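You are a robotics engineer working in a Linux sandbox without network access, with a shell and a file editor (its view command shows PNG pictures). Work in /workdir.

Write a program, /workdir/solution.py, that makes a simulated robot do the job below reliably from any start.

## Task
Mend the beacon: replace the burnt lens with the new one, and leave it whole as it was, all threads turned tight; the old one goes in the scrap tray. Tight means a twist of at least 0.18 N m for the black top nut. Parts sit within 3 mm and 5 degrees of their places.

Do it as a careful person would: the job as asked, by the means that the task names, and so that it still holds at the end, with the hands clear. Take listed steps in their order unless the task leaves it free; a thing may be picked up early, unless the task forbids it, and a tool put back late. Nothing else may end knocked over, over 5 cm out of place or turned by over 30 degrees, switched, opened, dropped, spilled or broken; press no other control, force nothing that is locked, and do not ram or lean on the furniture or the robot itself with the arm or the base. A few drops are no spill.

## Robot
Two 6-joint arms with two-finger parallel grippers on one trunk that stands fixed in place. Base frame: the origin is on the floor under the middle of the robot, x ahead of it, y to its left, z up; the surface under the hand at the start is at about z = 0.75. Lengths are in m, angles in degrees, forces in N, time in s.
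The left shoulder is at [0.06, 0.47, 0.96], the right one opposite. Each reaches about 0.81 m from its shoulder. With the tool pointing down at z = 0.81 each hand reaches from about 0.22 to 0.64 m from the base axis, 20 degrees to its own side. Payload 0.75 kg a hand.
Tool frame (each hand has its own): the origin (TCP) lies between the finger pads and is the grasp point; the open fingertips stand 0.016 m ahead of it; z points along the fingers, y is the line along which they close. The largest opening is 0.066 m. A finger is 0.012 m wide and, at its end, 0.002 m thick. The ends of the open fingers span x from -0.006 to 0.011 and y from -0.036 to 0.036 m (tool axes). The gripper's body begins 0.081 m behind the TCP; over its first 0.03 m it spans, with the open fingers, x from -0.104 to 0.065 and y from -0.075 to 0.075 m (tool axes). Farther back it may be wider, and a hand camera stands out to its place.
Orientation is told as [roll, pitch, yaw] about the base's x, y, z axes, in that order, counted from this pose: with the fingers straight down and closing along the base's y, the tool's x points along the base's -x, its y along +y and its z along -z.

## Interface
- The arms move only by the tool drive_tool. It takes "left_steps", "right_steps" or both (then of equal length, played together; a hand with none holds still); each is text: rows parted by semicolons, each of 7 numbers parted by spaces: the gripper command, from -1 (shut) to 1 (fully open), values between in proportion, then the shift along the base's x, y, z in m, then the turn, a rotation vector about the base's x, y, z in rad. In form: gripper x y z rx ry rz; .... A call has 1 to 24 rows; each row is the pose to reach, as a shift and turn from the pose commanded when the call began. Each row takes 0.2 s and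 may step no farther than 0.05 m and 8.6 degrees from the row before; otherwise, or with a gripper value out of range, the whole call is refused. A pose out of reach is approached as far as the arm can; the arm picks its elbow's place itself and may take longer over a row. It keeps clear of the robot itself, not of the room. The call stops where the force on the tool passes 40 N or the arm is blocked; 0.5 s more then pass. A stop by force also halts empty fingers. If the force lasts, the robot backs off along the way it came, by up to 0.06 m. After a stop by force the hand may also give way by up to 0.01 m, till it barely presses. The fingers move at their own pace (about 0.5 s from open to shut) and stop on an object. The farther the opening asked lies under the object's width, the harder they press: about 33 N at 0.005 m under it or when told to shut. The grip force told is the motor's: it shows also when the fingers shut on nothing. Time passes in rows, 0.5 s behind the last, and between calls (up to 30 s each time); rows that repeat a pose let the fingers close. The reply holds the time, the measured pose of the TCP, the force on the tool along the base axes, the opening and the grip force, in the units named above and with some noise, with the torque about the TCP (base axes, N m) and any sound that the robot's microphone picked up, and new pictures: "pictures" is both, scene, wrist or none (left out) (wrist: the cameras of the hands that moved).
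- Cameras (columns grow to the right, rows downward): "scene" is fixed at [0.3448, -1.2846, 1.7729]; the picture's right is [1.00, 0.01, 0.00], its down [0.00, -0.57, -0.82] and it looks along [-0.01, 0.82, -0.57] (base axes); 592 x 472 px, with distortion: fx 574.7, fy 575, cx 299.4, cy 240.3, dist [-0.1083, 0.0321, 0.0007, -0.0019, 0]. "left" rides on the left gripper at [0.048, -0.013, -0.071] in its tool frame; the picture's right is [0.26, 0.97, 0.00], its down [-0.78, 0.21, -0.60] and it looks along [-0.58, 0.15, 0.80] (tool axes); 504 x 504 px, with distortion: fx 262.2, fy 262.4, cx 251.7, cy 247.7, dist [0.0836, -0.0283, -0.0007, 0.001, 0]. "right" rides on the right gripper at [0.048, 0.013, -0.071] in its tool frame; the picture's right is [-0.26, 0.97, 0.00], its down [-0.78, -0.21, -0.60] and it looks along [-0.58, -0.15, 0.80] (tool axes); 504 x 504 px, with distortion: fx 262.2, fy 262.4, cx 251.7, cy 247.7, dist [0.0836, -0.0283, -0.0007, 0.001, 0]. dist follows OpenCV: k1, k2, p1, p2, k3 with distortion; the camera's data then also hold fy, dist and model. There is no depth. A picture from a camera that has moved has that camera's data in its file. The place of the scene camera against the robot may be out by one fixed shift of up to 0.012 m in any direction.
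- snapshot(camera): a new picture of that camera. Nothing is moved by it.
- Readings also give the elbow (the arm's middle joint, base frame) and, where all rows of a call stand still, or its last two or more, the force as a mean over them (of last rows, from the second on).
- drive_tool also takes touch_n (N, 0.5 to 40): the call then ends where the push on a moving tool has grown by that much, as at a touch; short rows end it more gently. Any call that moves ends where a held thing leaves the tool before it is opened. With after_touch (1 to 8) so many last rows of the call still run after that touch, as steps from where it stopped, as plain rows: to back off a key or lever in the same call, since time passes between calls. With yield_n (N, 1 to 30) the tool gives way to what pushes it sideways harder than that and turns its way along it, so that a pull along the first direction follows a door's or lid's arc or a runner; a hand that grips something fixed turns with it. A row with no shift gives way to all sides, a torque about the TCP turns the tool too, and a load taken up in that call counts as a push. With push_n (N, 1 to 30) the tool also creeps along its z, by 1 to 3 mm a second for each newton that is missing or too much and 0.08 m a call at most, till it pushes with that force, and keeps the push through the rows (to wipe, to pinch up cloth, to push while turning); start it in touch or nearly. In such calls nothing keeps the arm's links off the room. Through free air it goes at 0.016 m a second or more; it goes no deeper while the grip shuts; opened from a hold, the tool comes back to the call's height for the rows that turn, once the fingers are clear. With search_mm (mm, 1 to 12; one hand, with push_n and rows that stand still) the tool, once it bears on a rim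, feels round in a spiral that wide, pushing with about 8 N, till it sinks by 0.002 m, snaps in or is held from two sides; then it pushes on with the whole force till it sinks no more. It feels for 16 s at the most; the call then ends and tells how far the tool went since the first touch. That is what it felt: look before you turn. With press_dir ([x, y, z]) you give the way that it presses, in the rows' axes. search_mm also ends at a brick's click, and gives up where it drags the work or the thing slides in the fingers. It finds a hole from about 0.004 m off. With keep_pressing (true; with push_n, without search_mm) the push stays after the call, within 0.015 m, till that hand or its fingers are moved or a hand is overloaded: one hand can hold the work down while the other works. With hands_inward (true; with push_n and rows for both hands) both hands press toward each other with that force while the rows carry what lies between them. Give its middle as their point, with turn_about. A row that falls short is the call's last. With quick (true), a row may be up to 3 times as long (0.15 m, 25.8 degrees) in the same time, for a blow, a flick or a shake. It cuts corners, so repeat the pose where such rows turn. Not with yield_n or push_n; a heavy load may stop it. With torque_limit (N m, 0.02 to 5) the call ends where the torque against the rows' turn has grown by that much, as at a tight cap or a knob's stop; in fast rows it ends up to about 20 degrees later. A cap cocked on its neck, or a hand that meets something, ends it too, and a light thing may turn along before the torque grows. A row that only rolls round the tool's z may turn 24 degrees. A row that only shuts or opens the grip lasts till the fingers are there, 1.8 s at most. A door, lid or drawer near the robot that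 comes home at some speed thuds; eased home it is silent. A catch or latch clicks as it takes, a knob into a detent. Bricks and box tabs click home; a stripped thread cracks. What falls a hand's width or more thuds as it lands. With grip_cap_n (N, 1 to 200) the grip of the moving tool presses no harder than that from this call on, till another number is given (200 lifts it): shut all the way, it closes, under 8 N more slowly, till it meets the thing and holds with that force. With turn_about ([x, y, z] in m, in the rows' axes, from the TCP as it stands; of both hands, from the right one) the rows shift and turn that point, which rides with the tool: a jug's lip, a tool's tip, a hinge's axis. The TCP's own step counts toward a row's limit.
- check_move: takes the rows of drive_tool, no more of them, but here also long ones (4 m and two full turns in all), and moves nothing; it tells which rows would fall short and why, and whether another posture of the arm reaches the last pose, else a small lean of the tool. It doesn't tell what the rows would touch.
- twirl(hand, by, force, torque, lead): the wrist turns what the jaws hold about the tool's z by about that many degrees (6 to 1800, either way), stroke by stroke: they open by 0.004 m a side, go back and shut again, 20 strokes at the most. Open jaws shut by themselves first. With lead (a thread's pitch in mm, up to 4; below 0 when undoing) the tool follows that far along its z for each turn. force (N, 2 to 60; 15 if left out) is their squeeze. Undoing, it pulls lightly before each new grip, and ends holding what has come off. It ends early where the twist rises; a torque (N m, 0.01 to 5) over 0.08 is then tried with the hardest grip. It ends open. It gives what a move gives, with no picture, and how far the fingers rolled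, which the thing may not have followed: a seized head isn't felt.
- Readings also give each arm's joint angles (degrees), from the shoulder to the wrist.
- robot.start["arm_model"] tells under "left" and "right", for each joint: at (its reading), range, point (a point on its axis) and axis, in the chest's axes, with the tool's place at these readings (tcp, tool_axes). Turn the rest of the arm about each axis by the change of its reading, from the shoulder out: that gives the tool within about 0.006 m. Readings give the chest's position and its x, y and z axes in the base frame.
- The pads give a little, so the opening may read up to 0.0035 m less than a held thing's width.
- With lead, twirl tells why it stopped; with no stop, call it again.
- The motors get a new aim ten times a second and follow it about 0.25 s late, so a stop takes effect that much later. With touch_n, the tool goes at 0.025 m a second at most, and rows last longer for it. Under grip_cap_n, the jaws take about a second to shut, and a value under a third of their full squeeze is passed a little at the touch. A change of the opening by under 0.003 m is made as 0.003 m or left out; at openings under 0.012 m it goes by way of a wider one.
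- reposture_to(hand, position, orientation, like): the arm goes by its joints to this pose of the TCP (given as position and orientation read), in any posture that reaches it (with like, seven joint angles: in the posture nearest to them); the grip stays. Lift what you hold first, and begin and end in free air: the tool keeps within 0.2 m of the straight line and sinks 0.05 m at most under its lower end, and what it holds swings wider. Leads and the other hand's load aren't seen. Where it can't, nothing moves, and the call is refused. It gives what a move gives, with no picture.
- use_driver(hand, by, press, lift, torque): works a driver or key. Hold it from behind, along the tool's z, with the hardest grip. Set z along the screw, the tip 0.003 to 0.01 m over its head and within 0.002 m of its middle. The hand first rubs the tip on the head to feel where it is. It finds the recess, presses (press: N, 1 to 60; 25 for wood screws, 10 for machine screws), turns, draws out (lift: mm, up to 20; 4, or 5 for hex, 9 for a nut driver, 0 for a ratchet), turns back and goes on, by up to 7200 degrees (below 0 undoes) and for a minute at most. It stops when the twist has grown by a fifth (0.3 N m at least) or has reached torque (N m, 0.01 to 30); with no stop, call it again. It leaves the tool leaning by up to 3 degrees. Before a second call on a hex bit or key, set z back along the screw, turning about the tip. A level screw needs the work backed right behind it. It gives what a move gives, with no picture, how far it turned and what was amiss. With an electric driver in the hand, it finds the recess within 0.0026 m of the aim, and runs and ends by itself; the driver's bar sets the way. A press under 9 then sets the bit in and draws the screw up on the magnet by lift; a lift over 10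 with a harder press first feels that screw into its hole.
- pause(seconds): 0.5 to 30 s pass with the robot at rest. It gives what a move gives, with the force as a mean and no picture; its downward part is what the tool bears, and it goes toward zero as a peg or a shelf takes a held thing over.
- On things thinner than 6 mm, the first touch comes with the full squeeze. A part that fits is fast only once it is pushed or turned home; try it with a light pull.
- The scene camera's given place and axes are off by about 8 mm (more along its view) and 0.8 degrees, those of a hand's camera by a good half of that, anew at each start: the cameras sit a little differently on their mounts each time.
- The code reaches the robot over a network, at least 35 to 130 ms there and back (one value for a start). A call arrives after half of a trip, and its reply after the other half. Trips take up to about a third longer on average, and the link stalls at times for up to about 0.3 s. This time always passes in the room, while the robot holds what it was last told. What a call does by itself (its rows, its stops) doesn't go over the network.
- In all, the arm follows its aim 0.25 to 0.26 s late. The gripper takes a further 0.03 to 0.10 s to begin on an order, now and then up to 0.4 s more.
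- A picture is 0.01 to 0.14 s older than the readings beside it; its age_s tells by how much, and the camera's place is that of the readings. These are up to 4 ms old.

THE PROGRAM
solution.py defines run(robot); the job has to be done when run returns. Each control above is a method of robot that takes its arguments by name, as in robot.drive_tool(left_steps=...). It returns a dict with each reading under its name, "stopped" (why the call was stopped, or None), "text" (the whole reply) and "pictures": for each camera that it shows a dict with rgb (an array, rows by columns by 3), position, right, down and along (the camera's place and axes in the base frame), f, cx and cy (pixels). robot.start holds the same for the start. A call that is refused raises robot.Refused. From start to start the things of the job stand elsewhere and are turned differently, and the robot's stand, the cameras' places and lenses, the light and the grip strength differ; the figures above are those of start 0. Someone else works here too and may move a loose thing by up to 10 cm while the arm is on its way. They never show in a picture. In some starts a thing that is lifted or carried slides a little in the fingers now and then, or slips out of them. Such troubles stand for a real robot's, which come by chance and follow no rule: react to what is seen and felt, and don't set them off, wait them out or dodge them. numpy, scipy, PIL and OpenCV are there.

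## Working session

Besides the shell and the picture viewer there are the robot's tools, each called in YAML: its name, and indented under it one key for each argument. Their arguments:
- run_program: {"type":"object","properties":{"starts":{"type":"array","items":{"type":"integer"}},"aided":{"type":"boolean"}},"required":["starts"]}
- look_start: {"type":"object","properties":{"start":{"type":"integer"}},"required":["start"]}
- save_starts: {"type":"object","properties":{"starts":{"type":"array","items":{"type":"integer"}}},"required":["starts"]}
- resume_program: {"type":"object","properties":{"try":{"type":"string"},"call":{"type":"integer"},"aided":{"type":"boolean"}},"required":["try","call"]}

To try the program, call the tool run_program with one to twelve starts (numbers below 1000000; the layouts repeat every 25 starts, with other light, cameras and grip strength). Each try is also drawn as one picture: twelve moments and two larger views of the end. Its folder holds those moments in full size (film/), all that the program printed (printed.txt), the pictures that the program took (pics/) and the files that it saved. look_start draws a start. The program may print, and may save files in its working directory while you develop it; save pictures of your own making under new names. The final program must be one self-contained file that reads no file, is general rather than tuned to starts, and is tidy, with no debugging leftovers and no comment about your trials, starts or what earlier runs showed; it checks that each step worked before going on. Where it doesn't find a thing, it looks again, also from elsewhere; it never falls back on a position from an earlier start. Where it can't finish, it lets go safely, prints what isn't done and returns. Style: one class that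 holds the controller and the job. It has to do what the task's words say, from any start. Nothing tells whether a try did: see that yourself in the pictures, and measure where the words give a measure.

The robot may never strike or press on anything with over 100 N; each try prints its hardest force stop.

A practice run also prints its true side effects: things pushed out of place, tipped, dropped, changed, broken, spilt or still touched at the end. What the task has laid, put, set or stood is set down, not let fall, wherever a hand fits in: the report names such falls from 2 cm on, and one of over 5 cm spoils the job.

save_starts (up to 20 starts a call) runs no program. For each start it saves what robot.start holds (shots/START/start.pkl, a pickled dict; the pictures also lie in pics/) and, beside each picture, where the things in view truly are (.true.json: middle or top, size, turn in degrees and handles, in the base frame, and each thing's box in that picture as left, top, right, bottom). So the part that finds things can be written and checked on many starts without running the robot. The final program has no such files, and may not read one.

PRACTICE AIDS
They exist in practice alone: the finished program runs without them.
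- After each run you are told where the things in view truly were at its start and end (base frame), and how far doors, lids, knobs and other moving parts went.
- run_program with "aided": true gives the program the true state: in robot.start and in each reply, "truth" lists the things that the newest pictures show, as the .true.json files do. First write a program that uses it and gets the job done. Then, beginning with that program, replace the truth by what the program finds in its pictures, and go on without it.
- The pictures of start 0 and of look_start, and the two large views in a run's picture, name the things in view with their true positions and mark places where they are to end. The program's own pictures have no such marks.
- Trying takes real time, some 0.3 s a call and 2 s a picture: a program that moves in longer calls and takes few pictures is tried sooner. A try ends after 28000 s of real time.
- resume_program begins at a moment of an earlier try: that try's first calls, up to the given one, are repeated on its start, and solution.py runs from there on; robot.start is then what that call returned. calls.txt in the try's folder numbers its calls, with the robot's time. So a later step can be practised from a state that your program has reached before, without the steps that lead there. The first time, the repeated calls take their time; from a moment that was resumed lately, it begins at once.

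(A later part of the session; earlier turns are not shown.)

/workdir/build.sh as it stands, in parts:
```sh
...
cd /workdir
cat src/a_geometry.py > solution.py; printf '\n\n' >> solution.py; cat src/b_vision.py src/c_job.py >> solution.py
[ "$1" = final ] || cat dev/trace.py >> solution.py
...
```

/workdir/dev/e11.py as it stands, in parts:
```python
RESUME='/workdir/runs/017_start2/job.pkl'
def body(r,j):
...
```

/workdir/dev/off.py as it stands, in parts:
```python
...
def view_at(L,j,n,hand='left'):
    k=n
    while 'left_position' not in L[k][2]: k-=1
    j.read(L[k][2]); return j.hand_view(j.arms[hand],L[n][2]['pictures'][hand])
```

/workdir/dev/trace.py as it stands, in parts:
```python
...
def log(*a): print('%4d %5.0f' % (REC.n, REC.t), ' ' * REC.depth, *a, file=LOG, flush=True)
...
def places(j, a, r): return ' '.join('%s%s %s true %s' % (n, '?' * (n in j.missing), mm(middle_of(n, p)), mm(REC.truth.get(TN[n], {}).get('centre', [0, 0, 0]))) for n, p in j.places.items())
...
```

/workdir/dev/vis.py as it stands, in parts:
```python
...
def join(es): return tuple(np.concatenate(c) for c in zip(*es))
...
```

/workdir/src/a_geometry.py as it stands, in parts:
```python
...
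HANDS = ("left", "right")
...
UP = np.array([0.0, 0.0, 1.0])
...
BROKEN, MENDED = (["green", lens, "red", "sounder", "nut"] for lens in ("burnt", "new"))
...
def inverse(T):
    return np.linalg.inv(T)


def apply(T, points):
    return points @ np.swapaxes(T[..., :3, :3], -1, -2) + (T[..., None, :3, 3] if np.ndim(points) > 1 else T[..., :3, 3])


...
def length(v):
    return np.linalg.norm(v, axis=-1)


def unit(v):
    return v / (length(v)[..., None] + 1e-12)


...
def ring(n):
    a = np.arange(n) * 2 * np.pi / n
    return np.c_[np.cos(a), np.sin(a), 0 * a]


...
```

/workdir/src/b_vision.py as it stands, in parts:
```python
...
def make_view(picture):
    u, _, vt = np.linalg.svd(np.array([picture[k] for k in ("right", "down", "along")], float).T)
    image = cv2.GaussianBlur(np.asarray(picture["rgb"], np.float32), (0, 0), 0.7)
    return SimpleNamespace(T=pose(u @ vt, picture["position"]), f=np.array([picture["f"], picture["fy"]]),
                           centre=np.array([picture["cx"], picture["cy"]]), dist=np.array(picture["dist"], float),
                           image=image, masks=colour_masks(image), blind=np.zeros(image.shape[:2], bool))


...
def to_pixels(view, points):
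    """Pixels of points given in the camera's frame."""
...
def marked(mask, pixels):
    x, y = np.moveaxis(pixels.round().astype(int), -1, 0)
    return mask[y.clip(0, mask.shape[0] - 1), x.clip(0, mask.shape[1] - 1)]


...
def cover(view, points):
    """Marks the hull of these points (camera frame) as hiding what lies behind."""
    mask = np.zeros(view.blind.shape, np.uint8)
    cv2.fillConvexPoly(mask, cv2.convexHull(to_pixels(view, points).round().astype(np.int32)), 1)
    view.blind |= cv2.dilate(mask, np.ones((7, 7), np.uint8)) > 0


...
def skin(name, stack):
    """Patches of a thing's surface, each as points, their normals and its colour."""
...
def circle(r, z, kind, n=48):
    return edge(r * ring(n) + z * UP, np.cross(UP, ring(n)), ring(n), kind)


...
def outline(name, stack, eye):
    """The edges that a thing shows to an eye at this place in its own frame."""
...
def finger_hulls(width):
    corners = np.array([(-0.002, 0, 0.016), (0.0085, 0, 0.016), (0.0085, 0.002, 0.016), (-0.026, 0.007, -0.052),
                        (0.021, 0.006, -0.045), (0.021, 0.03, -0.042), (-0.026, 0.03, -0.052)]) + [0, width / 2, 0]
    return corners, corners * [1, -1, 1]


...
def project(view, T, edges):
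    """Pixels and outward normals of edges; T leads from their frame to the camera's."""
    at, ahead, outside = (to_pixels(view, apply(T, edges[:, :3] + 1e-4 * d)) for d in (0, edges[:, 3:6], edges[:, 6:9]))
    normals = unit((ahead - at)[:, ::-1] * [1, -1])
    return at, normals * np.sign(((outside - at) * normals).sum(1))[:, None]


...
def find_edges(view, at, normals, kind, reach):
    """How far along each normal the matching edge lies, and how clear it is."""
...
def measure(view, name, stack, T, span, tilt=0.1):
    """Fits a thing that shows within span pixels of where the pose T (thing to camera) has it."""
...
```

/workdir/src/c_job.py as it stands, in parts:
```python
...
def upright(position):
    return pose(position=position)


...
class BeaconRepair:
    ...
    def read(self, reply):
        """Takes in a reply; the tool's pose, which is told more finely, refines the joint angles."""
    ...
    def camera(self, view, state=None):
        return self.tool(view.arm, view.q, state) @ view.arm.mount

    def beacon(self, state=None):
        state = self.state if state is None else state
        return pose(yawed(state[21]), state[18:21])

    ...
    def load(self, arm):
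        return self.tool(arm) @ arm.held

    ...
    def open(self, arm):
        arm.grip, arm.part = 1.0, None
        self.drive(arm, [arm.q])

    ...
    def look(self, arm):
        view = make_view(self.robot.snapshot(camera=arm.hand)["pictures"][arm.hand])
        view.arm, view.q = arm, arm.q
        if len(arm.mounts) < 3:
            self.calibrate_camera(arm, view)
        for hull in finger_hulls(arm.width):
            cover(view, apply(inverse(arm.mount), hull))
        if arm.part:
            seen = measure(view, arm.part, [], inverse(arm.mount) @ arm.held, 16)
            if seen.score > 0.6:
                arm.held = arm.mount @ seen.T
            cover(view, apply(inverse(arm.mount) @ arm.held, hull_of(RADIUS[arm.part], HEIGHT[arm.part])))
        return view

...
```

```bash
cd /workdir && cat > dev/lg.sh <<'E'
#!/bin/sh
# lg.sh run from to : compact log
awk -v a=$2 -v b=$3 '$1>=a && $1<=b' /workdir/runs/$1*/dev.txt | grep -v -E "learn.*True|face_beacon| > \{|travel\(" | sed -E 's/stopped in row[^t]*the force on the tool changed.*as far along as the tool/TOUCH/; s/ +/ /g; s/\[ /[/g' | cut -c1-${4:-150}
E
chmod +x dev/lg.sh; dev/lg.sh 022_start2 236 300; echo ...;  dev/lg.sh 022_start2 395 460 200| grep -v "aim\|beacon score 0.9"
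```

```text
 236 389 . pic 236 red score 0.98 share 0.77 like 0.94 moved [-0.0 0.0 -0.0 0.0 0.0 0.2]
 236 389 . pic 236 beacon score 0.96 share 0.73 like 0.60 moved [-0.8 -0.2 0.4 -0.3 0.1 0.0]
 242 394 aim(left, [2.6 0.0 27.3], [296.3 102.5 749.9]) -> None tcp-B [1.0 -3.2 197.2] w 47.6 Fz 0.5 M -0.05 foot-B [0.2 -0.6 169.9] tilt [-0.0 -0.3]
 243 396 rise(left, -0.0132, 0.0030, touch_n=4) -> None tcp-B [0.5 -4.0 184.6] w 47.6 Fz 1.5 M 0.00 foot-B [-0.4 -1.4 157.3] tilt [0.2 -0.3]
 244 399 rise(left, -0.0513, 0.0080, touch_n=12) -> None tcp-B [-0.4 -3.5 131.4] w 47.6 Fz 0.3 M 0.02 foot-B [-1.2 -1.0 104.1] tilt [0.1 -0.2]
 246 402 rise(left, -0.0101, 0.0030, touch_n=4) -> stopped in row 6 (left hand): the force on the tool changed by as much as was asked; the commanded 
 246 402 lower(left, 0.8499) -> -0.0005 tcp-B [-0.5 -3.3 126.8] w 47.6 Fz -0.6 M 0.00 foot-B [-1.4 -0.8 99.5] tilt [0.1 -0.2]
 249 406 shift(sounder)
 249 406 pick(left, sounder, [389 191 748] h-0 l0, [390 190 772] h-68 l0)
 251 409 . pic 251 sounder score 1.00 share 1.00 like 0.98 moved [-0.3 0.7 -0.0 -0.1 -0.1 0.0]
 255 415 reach(left, [390 190 772] h-68 l0, 0.0080, touch_n=15) -> None miss [-0.2 1.5 -0.1 -0.1 -0.1 -0.1]
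 257 416 aim(left, [2.0 0.0 9.0], [388.8 192.2 762.7]) -> None tcp-B [93.1 87.6 22.5] w 65.5 Fz -2.0 M 0.03
 258 418 shut(left, sounder, 25) -> True tcp-B [92.8 88.0 23.1] w 49.0 Fz -0.4 M 0.00
 259 419 rise(left, 0.0150, 0.0060) -> None tcp-B [92.7 88.8 36.1] w 49.0 Fz -2.2 M -0.01 foot-B [92.5 90.7 11.4] tilt [0.0 -0.5]
 260 421 rise(left, 0.0437, 0.0100) -> None tcp-B [92.7 88.7 81.2] w 49.0 Fz -2.1 M 0.03 foot-B [92.5 90.5 56.5] tilt [-0.0 -0.3]
 261 421 . pic 261 sounder score 1.00 share 0.79 like 0.97 moved [-0.7 0.3 0.2 0.3 0.5 -0.2]
 261 421 thread(left)
 263 424 . pic 263 sounder score 0.85 share 0.79 like 0.72 moved [-0.1 0.0 0.1 0.1 0.0 -0.0]
 263 424 . pic 263 beacon score 0.96 share 0.75 like 0.60 moved [0.8 -0.4 0.2 0.2 -0.3 0.0]
 267 428 reach(left, [298 100 947] h-69 l0, 0.0050) -> None miss [0.8 -0.0 -0.3 -0.1 0.1 0.1]
 268 428 . pic 268 sounder score 0.86 share 0.80 like 0.72 moved [-0.2 0.0 0.1 0.4 1.2 0.0]
 268 428 . pic 268 beacon score 0.96 share 0.76 like 0.60 moved [-0.6 0.8 -0.7 0.3 -0.2 0.0]
 268 428 aim(left, [2.0 -0.3 24.4], [296.4 101.2 749.9]) -> None tcp-B [0.7 -1.7 198.1] w 49.0 Fz -2.0 M 0.02 foot-B [-0.2 0.2 173.8] tilt [1.1 -0.3]
 269 432 rise(left, -0.0171, 0.0030, touch_n=4) -> None tcp-B [-0.1 -2.2 181.7] w 49.0 Fz 1.0 M -0.03 foot-B [-0.9 -0.4 157.3] tilt [1.1 -0.2]
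 270 433 rise(left, -0.0193, 0.0080, touch_n=12) -> None tcp-B [0.0 -2.5 161.8] w 49.0 Fz 1.0 M -0.02 foot-B [-0.8 -0.7 137.5] tilt [1.1 -0.2]
 272 436 rise(left, -0.0115, 0.0030, touch_n=4) -> stopped in row 5 (left hand): the force on the tool changed by as much as was asked; the commanded 
 272 436 lower(left, 0.8819) -> 0.0003 tcp-B [0.2 -2.3 156.7] w 49.0 Fz 0.0 M 0.00 foot-B [-0.7 -0.5 132.3] tilt [1.0 -0.3]
 275 439 shift(nut)
 275 439 pick(left, nut, [430 111 747] h45 l0, [430 111 772] h-23 l0)
 277 445 . pic 277 nut score 0.95 share 1.00 like 0.75 moved [-0.6 0.5 -0.2 2.8 1.0 -0.2]
 279 448 reach(left, [430 111 772] h-23 l0, 0.0080, touch_n=15) -> None miss [0.6 -1.3 1.1 -0.1 -0.1 0.3]
 282 451 aim(left, [-0.0 0.0 9.0], [430.2 111.0 762.8]) -> None tcp-B [133.8 9.7 18.8] w 65.8 Fz 0.2 M 0.11
 283 453 shut(left, nut, 25) -> True tcp-B [133.5 10.7 18.1] w 25.8 Fz 1.1 M 0.00
 284 455 rise(left, 0.0150, 0.0060) -> None tcp-B [132.9 11.1 31.0] w 25.8 Fz -1.1 M -0.03 foot-B [133.2 10.3 9.7] tilt [0.2 -0.1]
 285 457 rise(left, 0.0454, 0.0100) -> None tcp-B [132.8 10.7 76.8] w 25.8 Fz -1.9 M 0.01 foot-B [133.1 9.9 55.5] tilt [0.3 -0.2]
 286 457 . pic 286 nut score 0.97 share 0.71 like 0.67 moved [0.5 0.8 0.6 -0.3 0.1 0.5]
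 286 457 thread(left)
 288 461 . pic 288 nut score 0.97 share 0.67 like 0.86 moved [0.6 -1.2 -0.5 -1.8 -1.1 0.2]
 288 461 . pic 288 beacon score 0.96 share 0.88 like 0.60 moved [0.4 -0.2 0.4 0.0 -0.1 0.0]
 292 466 reach(left, [296 102 944] h-69 l2, 0.0050) -> None miss [0.2 -0.5 -0.2 0.3 0.0 -0.1]
 293 466 . pic 293 nut score 0.88 share 0.73 like 0.96 moved [-0.2 -0.1 -0.3 0.4 0.8 0.2]
 293 466 . pic 293 beacon score 0.94 share 0.81 like 0.60 moved [-0.1 -0.1 -0.2 0.0 -0.1 -0.1]
 299 470 aim(left, [-1.5 -0.1 21.4], [296.4 100.9 749.9]) -> None tcp-B [-0.7 0.8 194.9] w 25.8 Fz -0.8 M 0.06 foot-B [-0.4 0.1 173.5] tilt [0.4 -0.1]
...
 395 612 wind(, 0.0598) -> None turns 0.14 tcp-B [-0.4 0.4 180.7] w 26.0 Fz 0.4 M 0.47
 397 614 wind(, -0.0256) -> None turns 0.13 tcp-B [-0.2 0.2 180.8] w 26.0 Fz -0.5 M 0.43
 399 615 wind(, -0.1061) -> None turns 0.12 tcp-B [-0.0 -0.5 180.9] w 26.0 Fz 0.4 M 0.35
 401 617 wind(, -0.1954) -> None turns 0.10 tcp-B [-0.2 -0.5 180.8] w 25.8 Fz 0.4 M 0.29
 403 619 wind(, -0.2846) -> None turns 0.09 tcp-B [-0.2 -0.7 180.9] w 25.5 Fz 0.1 M 0.54
 406 624 wind(, 2.3562) -> None turns 0.09 tcp-B [0.2 0.4 180.8] w 65.5 Fz 0.0 M -0.03
 414 632 shut(left, nut, 18) -> True tcp-B [-0.4 0.7 181.1] w 25.8 Fz -0.4 M -0.01
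 416 634 wind(, -2.3562, torque_limit=0.2000) -> stopped in row 2 (left hand): the torque grew by the amount asked; the commanded pose is now the measured one turns 0.07 tcp-B [-0.3 0.7 181.1] w 26.0 
 418 636 wind(, 0.4000) -> None turns 0.07 tcp-B [0.1 0.3 181.1] w 66.1 Fz 0.4 M 0.04
 422 640 shut(left, nut, 200) -> True tcp-B [0.8 -0.4 181.1] w 25.8 Fz 2.2 M -0.05
 423 640 wind(, 0.3065) -> None turns 0.06 tcp-B [0.8 -0.6 181.1] w 25.8 Fz -0.2 M 0.28
 425 642 wind(, 0.2245) -> None turns 0.05 tcp-B [0.7 -0.8 181.1] w 25.5 Fz 0.1 M 0.44
 427 644 wind(, 0.1441) -> None turns 0.04 tcp-B [0.5 -0.8 181.1] w 25.5 Fz -1.1 M 0.40
 429 646 wind(, 0.0604) -> None turns 0.03 tcp-B [0.3 -0.5 181.1] w 25.5 Fz 1.0 M 0.54
 433 651 check()
 435 655 . pic 435 nut score 0.93 share 1.00 like 0.97 moved [-3.6 6.1 3.3 3.4 2.5 0.4]
 435 655 is_on_rod(pic435, nut, 0.0050) -> False 
 435 655 !!! check RuntimeError("the beacon doesn't look whole") 
 435 655 recover()
 437 657 check()
 439 658 . pic 439 nut score 0.90 share 1.00 like 0.97 moved [-3.6 6.0 3.1 3.4 2.6 0.0]
 439 658 is_on_rod(pic439, nut, 0.0050) -> False 
 439 658 !!! check RuntimeError("the beacon doesn't look whole") 
 439 658 recover()
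 441 659 check()
 443 662 . pic 443 beacon score 0.89 share 0.99 like 0.84 moved [-0.3 -0.2 -1.0 0.2 -0.0 -0.0]
 443 662 . pic 443 nut score 0.76 share 1.00 like 0.97 moved [-4.2 4.0 2.5 3.0 3.2 0.0]
 443 662 is_on_rod(pic443, nut, 0.0050) -> False 
 443 662 !!! check RuntimeError("the beacon doesn't look whole") 
 443 662 recover()
 445 664 check()
 447 666 . pic 447 nut score 0.91 share 1.00 like 0.92 moved [-3.7 6.1 3.2 3.7 3.0 -0.1]
 447 666 is_on_rod(pic447, nut, 0.0050) -> False 
 447 666 !!! check RuntimeError("the beacon doesn't look whole") 
 447 666 recover()
 449 668 check()
 451 671 . pic 451 beacon score 0.89 share 0.99 like 0.84 moved [-0.3 -1.3 -0.6 0.1 0.0 0.2]
 451 671 . pic 451 nut score 0.78 share 1.00 like 0.97 moved [-3.3 3.5 1.9 3.1 3.5 -0.0]
 451 671 is_on_rod(pic451, nut, 0.0050) -> True 
 454 678 . pic 454 tray score 1.00 share 1.00 like 0.79 moved [5.1 4.6 0.8 -1.8 -0.5 -0.1]
 454 678 . pic 454 burnt score 1.00 share 1.00 like 0.28 moved [3.4 0.1 0.9 -0.3 -0.3 -0.5]
 454 678 find(burnt)
 458 685 . pic 458 detect burnt merit 0.48 score 0.82 [263.0 -97.3 771.6] tilt 3
 458 685 find ends -> None tray [265.5 -93.2 762.1] true [257.0 -97.0 764.0] burnt [263.0 -97.3 771.6] true [255.0 -100.0 770.0]
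 458 685 leave()
 459 690 END mishaps 4 [] cpu 28
```

```bash
cd /workdir && grep -n '!!!' runs/022_start8/dev.txt | head -3; dev/lg.sh 022_start8 1 400 | grep -B14 -A12 -m2 '!!!'; grep "travel(" runs/022_start*/dev.txt | sed 's/.*miss//' | tr -d '[]' | awk '{for(i=1;i<=3;i++){s[i]+=$i;q[i]+=$i*$i};n++}END{for(i=1;i<=3;i++)print s[i]/n,sqrt(q[i]/n)}'; tail -1 runs/022_start*/dev.txt
```

```text
117: 109   199   !!! reach RuntimeError("the hand didn't get to its place") 
260: 301   472    !!! set_down RuntimeError("the nut can't be set down as it is held") 
264: 304   473   !!! set_down RuntimeError("the nut can't be set down as it is held") 
 85 165 wind(, 0.7854) -> None turns 1.75 tcp-B [-2.0 0.9 179.5] w 25.7 Fz -0.9 M -0.03
 87 170 wind(, -0.7854) -> None turns 1.75 tcp-B [0.9 2.0 178.8] w 65.7 Fz -0.9 M 0.01
 88 170 . pic 88 beacon score 0.97 share 0.69 like 0.74 moved [-0.1 0.4 -0.3 0.1 -0.0 0.0]
 90 172 reach(left, [323 -91 932] h-110 l20, 0.0050) -> None miss [-0.3 -0.4 1.8 -0.3 0.1 -0.4]
 90 172 aim(left, [0.0 0.0 9.0], [322.4 -93.8 907.6]) -> None tcp-B [1.3 3.3 180.4] w 65.7 Fz -1.9 M -0.03
 91 173 shut(left, nut, 200) -> True tcp-B [1.0 3.2 181.9] w 25.7 Fz -0.9 M -0.07
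 92 177 wind(, 0.7854) -> None turns 2.00 tcp-B [-2.8 1.0 182.4] w 25.7 Fz -0.9 M -0.04
 94 182 wind(, -0.7854) -> None turns 2.00 tcp-B [1.0 1.6 181.8] w 65.7 Fz -0.7 M 0.01
 95 182 . pic 95 beacon score 0.97 share 0.70 like 0.63 moved [0.1 0.2 0.1 0.1 -0.0 0.0]
 101 186 aim(left, [0.0 0.0 9.0], [322.4 -93.7 907.8]) -> None tcp-B [2.8 0.1 179.7] w 65.7 Fz 0.0 M -0.02
 102 188 shut(left, nut, 200) -> True tcp-B [0.8 1.1 179.2] w 25.7 Fz 0.1 M 0.00
 103 192 wind(, 0.7854) -> None turns 2.25 tcp-B [-0.9 0.4 179.6] w 25.7 Fz 0.0 M -0.04
 105 196 wind(, -0.7854) -> None turns 2.25 tcp-B [1.8 1.3 179.7] w 65.7 Fz -0.1 M 0.02
 106 196 . pic 106 beacon score 0.94 share 0.69 like 0.63 moved [0.1 -0.1 -0.1 0.0 0.1 0.3]
 109 199 !!! reach RuntimeError("the hand didn't get to its place") 
 109 199 recover()
 111 200 unscrew()
 113 204 . pic 113 beacon score 0.95 share 1.00 like 0.71 moved [0.7 -0.2 -1.0 0.0 0.0 -0.3]
 114 206 plan_strokes() -> left swing 45 lean 20
 115 208 wind(, -0.7854) -> None turns 2.25 tcp-B [0.1 1.9 182.0] w 65.7 Fz -0.9 M -0.01
 116 208 . pic 116 beacon score 0.97 share 0.70 like 0.66 moved [-0.2 0.1 0.6 -0.0 0.0 0.1]
 121 212 aim(left, [0.0 0.0 9.0], [323.1 -94.1 908.0]) -> None tcp-B [1.4 2.9 181.6] w 65.7 Fz 0.0 M 0.00
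 122 214 shut(left, nut, 200) -> True tcp-B [0.5 2.1 181.1] w 25.7 Fz 2.0 M 0.06
 123 218 wind(, 0.7854) -> None turns 2.51 tcp-B [-2.2 0.6 181.7] w 25.7 Fz 0.3 M -0.05
 125 222 wind(, -0.7854) -> None turns 2.51 tcp-B [-0.3 1.0 182.3] w 65.7 Fz -0.6 M 0.04
 126 222 . pic 126 beacon score 0.93 share 0.69 like 0.63 moved [-0.5 0.4 0.4 0.1 0.0 0.1]
 127 223 reach(left, [324 -91 933] h-110 l20, 0.0050) -> None miss [0.3 0.8 0.6 -0.1 -0.1 0.2]
--
 277 441 reach(left, [324 -92 937] h-110 l20, 0.0050) -> None miss [-0.5 0.6 -1.8 0.4 0.1 -0.2]
 283 446 aim(left, [0.0 0.0 9.0], [323.0 -94.7 912.1]) -> None tcp-B [0.6 2.5 182.8] w 65.7 Fz 0.7 M 0.03
 284 447 shut(left, nut, 200) -> True tcp-B [0.0 2.9 181.7] w 25.7 Fz 0.7 M 0.01
 285 451 wind(, 0.7324) -> None turns 6.75 tcp-B [-2.4 1.0 182.1] w 25.7 Fz 0.6 M 0.02
 287 452 shift(nut, to_tray=False, park=True)
 287 452 pick(left, nut, [323 -95 912] h-0 l0, [322 -92 937] h-68 l20)
 289 457 . pic 289 beacon score 0.84 share 1.00 like 0.80 moved [1.4 -1.0 -2.0 0.3 0.1 -0.2]
 291 462 reach(left, [322 -93 937] h-68 l20, 0.0080, touch_n=15) -> None miss [-0.0 0.7 1.2 -0.0 0.2 0.1]
 297 467 aim(left, [0.0 0.0 9.0], [323.6 -96.0 928.1]) -> None tcp-B [-0.9 2.4 185.0] w 65.7 Fz 0.4 M 0.02
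 298 469 shut(left, nut, 25) -> True tcp-B [-1.2 1.8 184.5] w 26.0 Fz 1.3 M 0.01
 299 471 rise(left, 0.0150, 0.0060) -> None tcp-B [-1.6 1.7 200.8] w 26.0 Fz -1.5 M 0.01 foot-B [-0.5 -0.1 178.6] tilt [0.1 -0.1]
 300 472 rise(left, 0.0094, 0.0100) -> None tcp-B [-1.3 0.6 210.1] w 26.0 Fz -0.8 M -0.03 foot-B [-0.1 -1.3 187.8] tilt [0.0 0.2]
 301 472 . pic 301 nut score 0.88 share 0.64 like 0.87 moved [-2.4 4.1 2.6 4.8 2.7 -0.0]
 301 472 set_down(left, [], [], 0)
 301 472 !!! set_down RuntimeError("the nut can't be set down as it is held") 
 301 472 recover()
 304 473 . pic 304 nut score 0.88 share 0.64 like 0.85 moved [-0.0 0.0 0.0 0.0 0.1 0.0]
 304 473 set_down(left, [], [], 0)
 304 473 !!! set_down RuntimeError("the nut can't be set down as it is held") 
 304 473 recover()
 307 475 . pic 307 nut score 0.93 share 0.62 like 0.78 moved [0.4 -0.8 -0.5 -3.3 0.6 -0.0]
 307 475 set_down(left, [], [], 0)
 307 475 !!! set_down RuntimeError("the nut can't be set down as it is held") 
 307 475 recover()
 310 477 . pic 310 nut score 0.90 share 0.63 like 0.87 moved [-0.0 0.0 0.0 0.0 0.1 0.0]
 310 477 set_down(left, [], [], 0)
 310 477 !!! set_down RuntimeError("the nut can't be set down as it is held") 
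0.0724638 0.877414
0.314493 0.885716
-0.627536 1.45109tail: option used in invalid context -- 1
```

```bash
cd /workdir && cat > /tmp/crop.py <<'E'
import sys,cv2,numpy as np,glob
ims=[]
for s in sys.argv[2:]:
    run,n,x,y,w=s.split(',')
    im=cv2.imread(glob.glob(f'/workdir/runs/{run}*/ov/{n}.jpg')[0]); x,y,w=int(x),int(y),int(w)
    ims.append(cv2.resize(im[max(0,y-w):y+w,max(0,x-w):x+w],(500,500),interpolation=cv2.INTER_CUBIC))
c=int(sys.argv[1])
while len(ims)%c: ims.append(ims[0]*0)
cv2.imwrite('/workdir/v/m.jpg',np.vstack([np.hstack(ims[i:i+c]) for i in range(0,len(ims),c)]))
E
python /tmp/crop.py 4 022_start2,114,504,440,170 022_start8,301,504,440,170 022_start2,435,504,420,110 022_start2,277,504,380,130  022_start2,236,504,400,400 022_start2,454,504,400,300 022_start2,124,504,380,130 022_start2,288,504,440,170
python - <<'E'
import pickle
C=pickle.load(open('/workdir/runs/022_start2/calls.pkl','rb'))
for i in range(372,431):
    n,k,o=C[i]
    if n=='drive_tool' and o['left_width']<.03: print(i+1,k['left_steps'].count(';')+1,{a:b for a,b in k.items() if 'steps' not in a},o['left_joint angles'][-1],o['left_torque'],o['left_finger_force'],o['left_width'],[ (a,b) for a,b in o.items() if 'mean' in a])
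E
```

```text
377 3 {'grip_cap_n': 18} 135.9 [0.04, 0.02, 0.01] 15.2 0.0258 [('left_mean force', [0.55, -0.29, -0.35]), ('right_mean force', [-0.02, -0.04, -0.05])]
378 14 {'torque_limit': 0.2} 94.9 [0.01, -0.06, -0.28] 16.2 0.0258 []
388 3 {'grip_cap_n': 200} 23.4 [-0.16, 0.03, 0.04] 33.1 0.026 [('left_mean force', [-1.52, 1.86, -0.2]), ('right_mean force', [0.2, -0.03, -0.11])]
389 1 {} 19.0 [0.25, -0.16, 0.36] 33.0 0.026 []
390 3 {} 18.7 [0.13, -0.13, 0.22] 33.1 0.026 [('left_mean force', [-1.65, 0.06, 1.22]), ('right_mean force', [-0.1, -0.15, -0.02])]
391 1 {} 14.0 [0.22, -0.16, 0.41] 33.2 0.026 []
392 3 {} 13.6 [0.12, -0.12, 0.25] 33.3 0.026 [('left_mean force', [-1.83, 0.12, 1.35]), ('right_mean force', [0.07, 0.15, 0.38])]
393 1 {} 9.4 [0.16, -0.08, 0.48] 32.9 0.026 []
394 3 {} 9.1 [0.11, -0.07, 0.26] 33.0 0.026 [('left_mean force', [-1.78, 0.31, 1.61]), ('right_mean force', [0.24, 0.25, 0.07])]
395 1 {} 4.6 [0.14, -0.08, 0.47] 33.7 0.026 []
396 3 {} 4.2 [0.04, -0.1, 0.28] 33.0 0.026 [('left_mean force', [-3.6, 2.13, -0.14]), ('right_mean force', [-0.12, 0.04, 0.02])]
397 1 {} -0.1 [0.02, 0.02, 0.43] 32.9 0.026 []
398 3 {} -0.5 [0.01, -0.08, 0.31] 33.2 0.026 [('left_mean force', [-2.06, 1.38, 0.09]), ('right_mean force', [-0.1, 0.09, -0.09])]
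399 1 {} -5.2 [0.07, -0.01, 0.35] 33.0 0.026 []
400 3 {} -5.6 [0.09, -0.08, 0.21] 32.7 0.0258 [('left_mean force', [-1.18, -0.85, 0.76]), ('right_mean force', [0.16, 0.06, 0.1])]
401 1 {} -10.3 [-0.06, -0.01, 0.29] 33.4 0.0258 []
402 3 {} -10.7 [-0.19, 0.23, 0.19] 33.1 0.0255 [('left_mean force', [-2.12, 0.72, -0.08]), ('right_mean force', [0.02, -0.09, -0.17])]
403 1 {} -15.0 [-0.03, -0.12, 0.54] 33.0 0.0255 []
404 3 {} -15.5 [-0.01, -0.1, 0.27] 33.1 0.0255 [('left_mean force', [-1.98, -0.44, 0.18]), ('right_mean force', [-0.13, 0.23, -0.33])]
414 3 {'grip_cap_n': 18} 135.8 [-0.03, 0.09, -0.01] 15.8 0.0258 [('left_mean force', [-0.26, 0.26, -0.06]), ('right_mean force', [-0.01, -0.1, -0.14])]
415 14 {'torque_limit': 0.2} 129.3 [-0.04, -0.08, -0.2] 16.7 0.0263 []
422 3 {'grip_cap_n': 200} 22.8 [0.04, 0.08, -0.05] 32.9 0.0258 [('left_mean force', [0.24, 0.68, 1.43]), ('right_mean force', [-0.08, -0.07, 0.2])]
423 1 {} 18.4 [0.03, -0.03, 0.28] 32.7 0.0258 []
424 3 {} 18.1 [0.05, 0.11, 0.21] 33.2 0.0255 [('left_mean force', [-0.19, -1.29, 0.02]), ('right_mean force', [-0.07, -0.06, -0.29])]
425 1 {} 13.8 [0.06, -0.04, 0.44] 32.8 0.0255 []
426 3 {} 13.4 [0.07, -0.04, 0.33] 33.0 0.0255 [('left_mean force', [0.15, -0.88, 0.16]), ('right_mean force', [0.09, -0.03, 0.16])]
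427 1 {} 9.2 [0.14, -0.05, 0.4] 33.3 0.0255 []
428 3 {} 8.7 [0.05, -0.13, 0.26] 33.8 0.0255 [('left_mean force', [-1.55, 0.22, -0.14]), ('right_mean force', [0.14, 0.21, 0.07])]
429 1 {} 4.3 [0.08, -0.09, 0.54] 33.5 0.0255 []
430 3 {} 3.9 [0.0, -0.03, 0.38] 33.0 0.0255 [('left_mean force', [-0.62, 0.36, -0.3]), ('right_mean force', [-0.18, 0.18, -0.01])]
```

View /workdir/v/m.jpg

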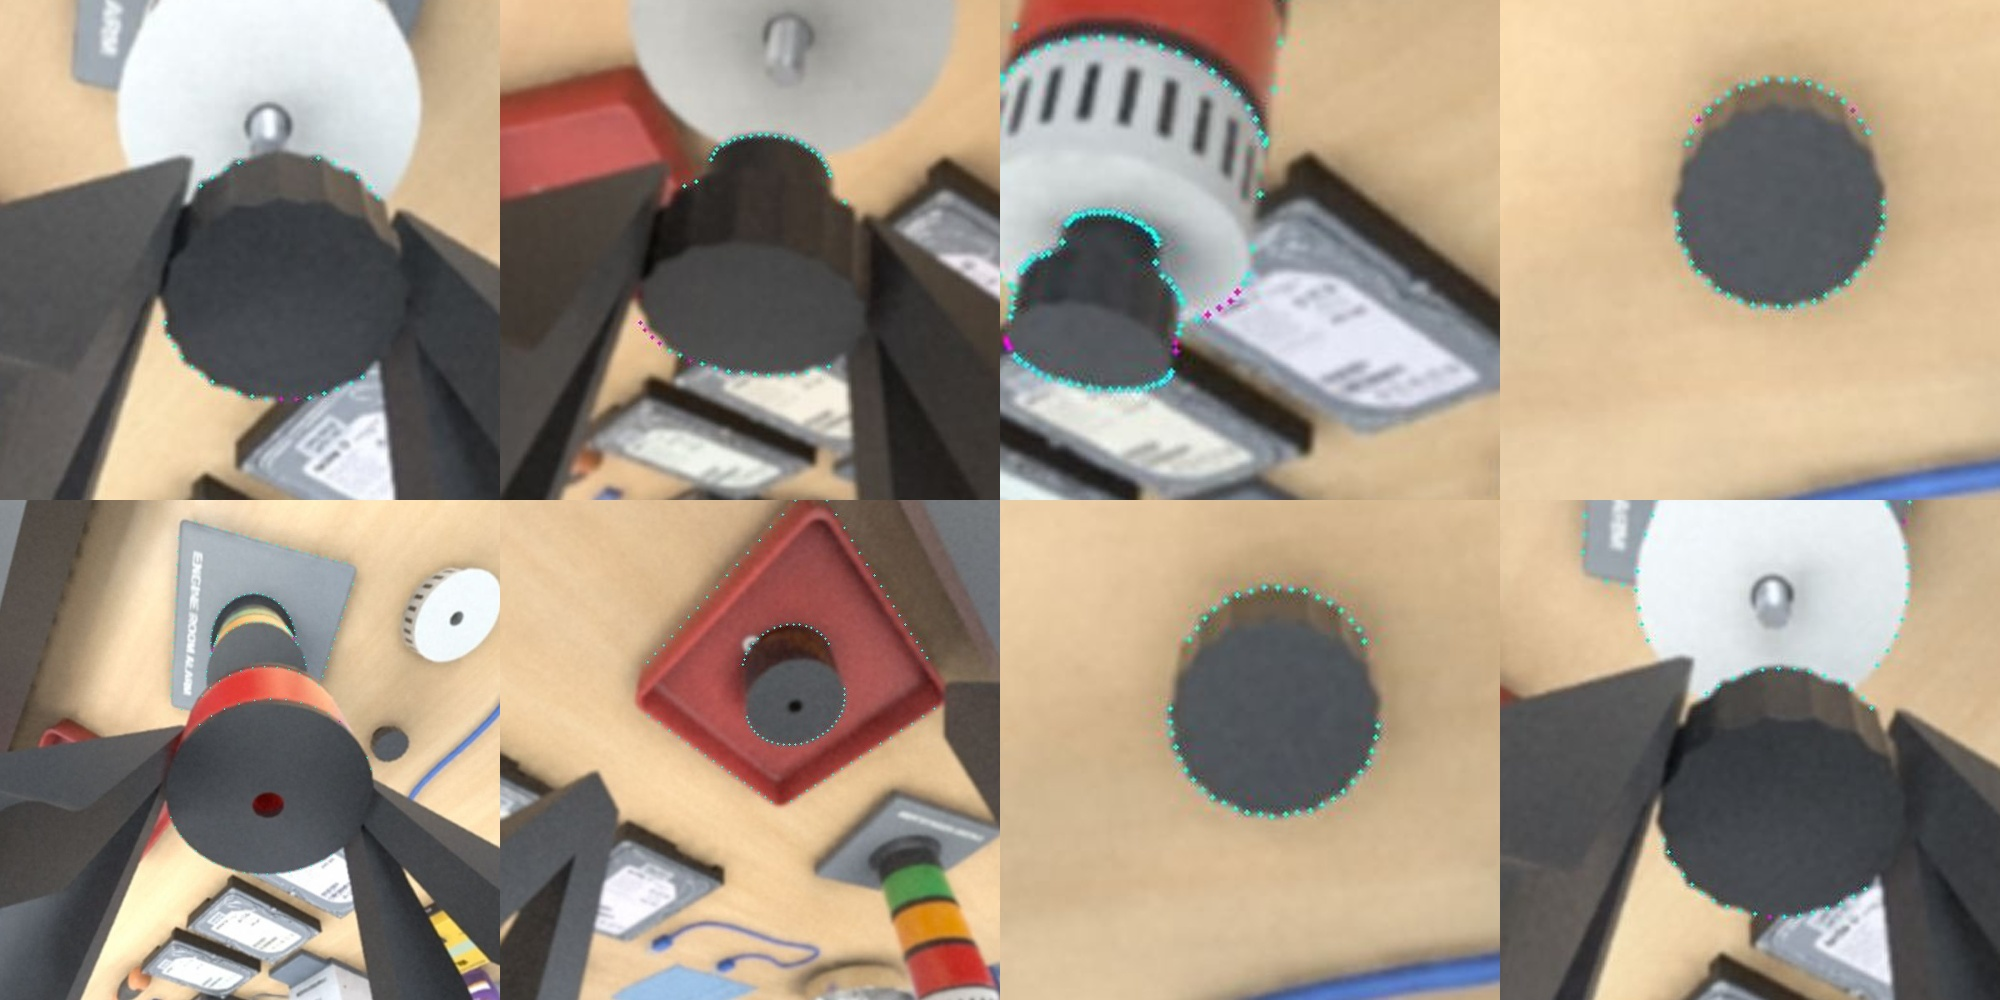

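```bash
cd /workdir && ls runs/022_start2/pics | tail -4; cat runs/022_start2/pics/$(ls runs/022_start2/pics | grep -v true| grep json | tail -1) | tr -d ' \n'; cat > dev/off3.py <<'E'
import sys,pickle,os,glob,json
exec(''.join(open('/workdir/src/'+f).read() for f in ('a_geometry.py','b_vision.py','c_job.py')))
np.set_printoptions(suppress=True, precision=2, linewidth=200)
def mm(x): return np.asarray(x) * ([1e3] * 3 + [57.3] * 3)[:len(x)]
class Replay:
    "views of an earlier dev run, with the final calibration"
    def __init__(s,run):
        s.dir=glob.glob(f'/workdir/runs/{run}*')[0]; s.calls=pickle.load(open(s.dir+'/calls.pkl','rb'))
        s.j=BeaconRepair.__new__(BeaconRepair); s.j.__dict__.update(pickle.load(open(s.dir+'/job.pkl','rb')))
        s.snaps=[i+1 for i,c in enumerate(s.calls) if c[0]=='snapshot']
        s.files=sorted(f for f in glob.glob(s.dir+'/pics/*.png') if not os.path.basename(f).startswith('000'))
    def view(s,n):
        j=s.j; f=s.files[s.snaps.index(n)]; p=json.load(open(f[:-3]+'json')); p['rgb']=cv2.imread(f)[...,::-1]
        v=make_view(p); v.arm=j.arms[HANDS.index(s.calls[n-1][1]['camera'])]
        last=[c[2] for c in s.calls[:n] if 'left_position' in c[2]]
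        if last: j.read(last[-1])
        v.q=v.arm.q; v.truth={t['name']:t for t in s.calls[n-1][2].get('truth',[])}
        for hull in finger_hulls(v.arm.width): cover(v, apply(inverse(v.arm.mount), hull))
        return v
def chroma(v):
    image=v.image; r, g, b = np.moveaxis(image, -1, 0)
    warm = (r > 1.3 * b) & (r < 2.6 * b) & (g > 1.1 * b) & (r > 1.05 * g) & (r < 1.7 * g) & (g > 50)
    wood = np.median(image[warm], 0); r, g, b = np.moveaxis(np.log((image + 6) / (wood + 6)), -1, 0)
    return np.stack([r - g, g - b, (r + g + b) / 3],-1)
def overlay(view, fits, name='/workdir/v/m.jpg', k=2):
    im = cv2.resize((255 * (view.image.clip(0, 255) / 255.) ** .75).astype(np.uint8), None, fx=k, fy=k, interpolation=cv2.INTER_CUBIC)
    for f in fits:
        if f is None or not hasattr(f, 'edges'): continue
        for a, g in zip(to_pixels(view, apply(f.T, f.edges[:, :3])), f.good):
            cv2.circle(im, tuple(np.round((a + .5) * k - .5).astype(int)), 1, (0, 255, 255) if g else (255, 0, 255), -1)
    cv2.imwrite(name, im[..., ::-1])
E
cat > /tmp/n.py <<'E'
exec(open('/workdir/dev/off3.py').read())
R=Replay('022_start2'); j=R.j
print(len(R.snaps),len(R.files))
v=R.view(454); C=chroma(v)
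T=inverse(j.camera(v))@j.places['burnt']; f=measure(v,'burnt',[],T,10)
for pts,nrm,col in skin('burnt',[]):
    P=apply(f.T,pts); fa=(nrm@f.T[:3,:3].T*unit(P)).sum(-1)<-.2; print(col,np.percentile(marked(C,to_pixels(v,P[fa])),[10,50,90],0).T)
print('tray',np.percentile(marked(C,to_pixels(v,apply(f.T,.045*ring(30)))),[10,50,90],0).T)
for n in (435,439,447,451,31,25,27,29,18,20):
    v=R.view(n); b=measure(v,'beacon',MENDED,inverse(j.camera(v))@j.beacon(),10)
    eye=inverse(b.T)[:3,3]; out=[]
    # radial residuals of the nut's edges at the known pose
    N=b.T@upright(.156*UP); e=outline('nut',[],inverse(N)[:3,3]); at,nr=project(v,N,e); off,cl=find_edges(v,at,nr,e[:,9],4)
    sc=length(apply(N,e[:,:3]))/262*1e3; r=length(e[:,:2]); fl=abs(e[:,5])>.9
    for nm,m in (('neck rim',(r<.01)&~fl),('neck fl',(r<.01)&fl),('head low',(r>.01)&~fl&(e[:,2]<.012)),('head fl',(r>.01)&fl),('head top',(r>.01)&~fl&(e[:,2]>.02))):
        m=m&(cl>.1); out.append('%s %.2f(%d)'%(nm,np.median((off*sc)[m]) if m.any() else 9,m.sum()))
    print(n,'elev %.0f'%np.degrees(np.arctan2(eye[2]-.167,length(eye[:2]))),*out)
E
python /tmp/n.py
```

```text
503_right.json
503_right.png
505_right.json
505_right.png
{"position":[0.3672,-0.2385,1.0236],"right":[-0.8784,-0.4708,0.0825],"down":[-0.2549,0.6072,0.7526],"along":[-0.4044,0.64,-0.6533],"f":262.2,"cx":251.7,"cy":247.7,"fy":262.4,"dist":[0.0836,-0.0283,-0.0007,0.001,0],"model":"radial","age_s":0.039}75 75
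4 [[ 0.26  0.38  0.47]
 [-0.27 -0.07  0.16]
 [-1.72 -1.66 -1.55]]
7 [[-0.24 -0.22 -0.21]
 [-0.36 -0.35 -0.33]
 [-1.04 -1.02 -0.97]]
tray [[-0.2   0.65  0.75]
 [-0.34 -0.26 -0.24]
 [-1.   -0.88 -0.73]]
435 elev 33 neck rim 1.20(22) neck fl 9.00(0) head low 0.21(12) head fl 0.10(7) head top -0.64(21)
439 elev 32 neck rim 1.19(22) neck fl 9.00(0) head low 0.15(12) head fl 0.11(6) head top -0.68(21)
447 elev 33 neck rim 1.22(22) neck fl 9.00(0) head low 0.12(12) head fl 0.09(6) head top -0.57(22)
451 elev 32 neck rim 0.81(22) neck fl 9.00(0) head low -0.10(11) head fl 0.61(7) head top 1.30(21)
31 elev 54 neck rim 0.91(5) neck fl 9.00(0) head low -0.28(10) head fl 9.00(0) head top -0.21(25)
25 elev 30 neck rim 0.61(22) neck fl 0.75(2) head low -0.25(11) head fl 0.21(7) head top -0.38(18)
27 elev 53 neck rim 0.82(8) neck fl 9.00(0) head low -0.22(12) head fl 9.00(0) head top -0.14(25)
29 elev 43 neck rim 0.74(20) neck fl 9.00(0) head low -0.28(11) head fl 9.00(0) head top -0.04(4)
18 elev 31 neck rim -0.33(22) neck fl 0.64(2) head low -0.91(12) head fl 0.19(8) head top 0.96(23)
20 elev 39 neck rim 0.30(22) neck fl 9.00(0) head low -0.54(11) head fl -0.08(8) head top -0.17(24)
```

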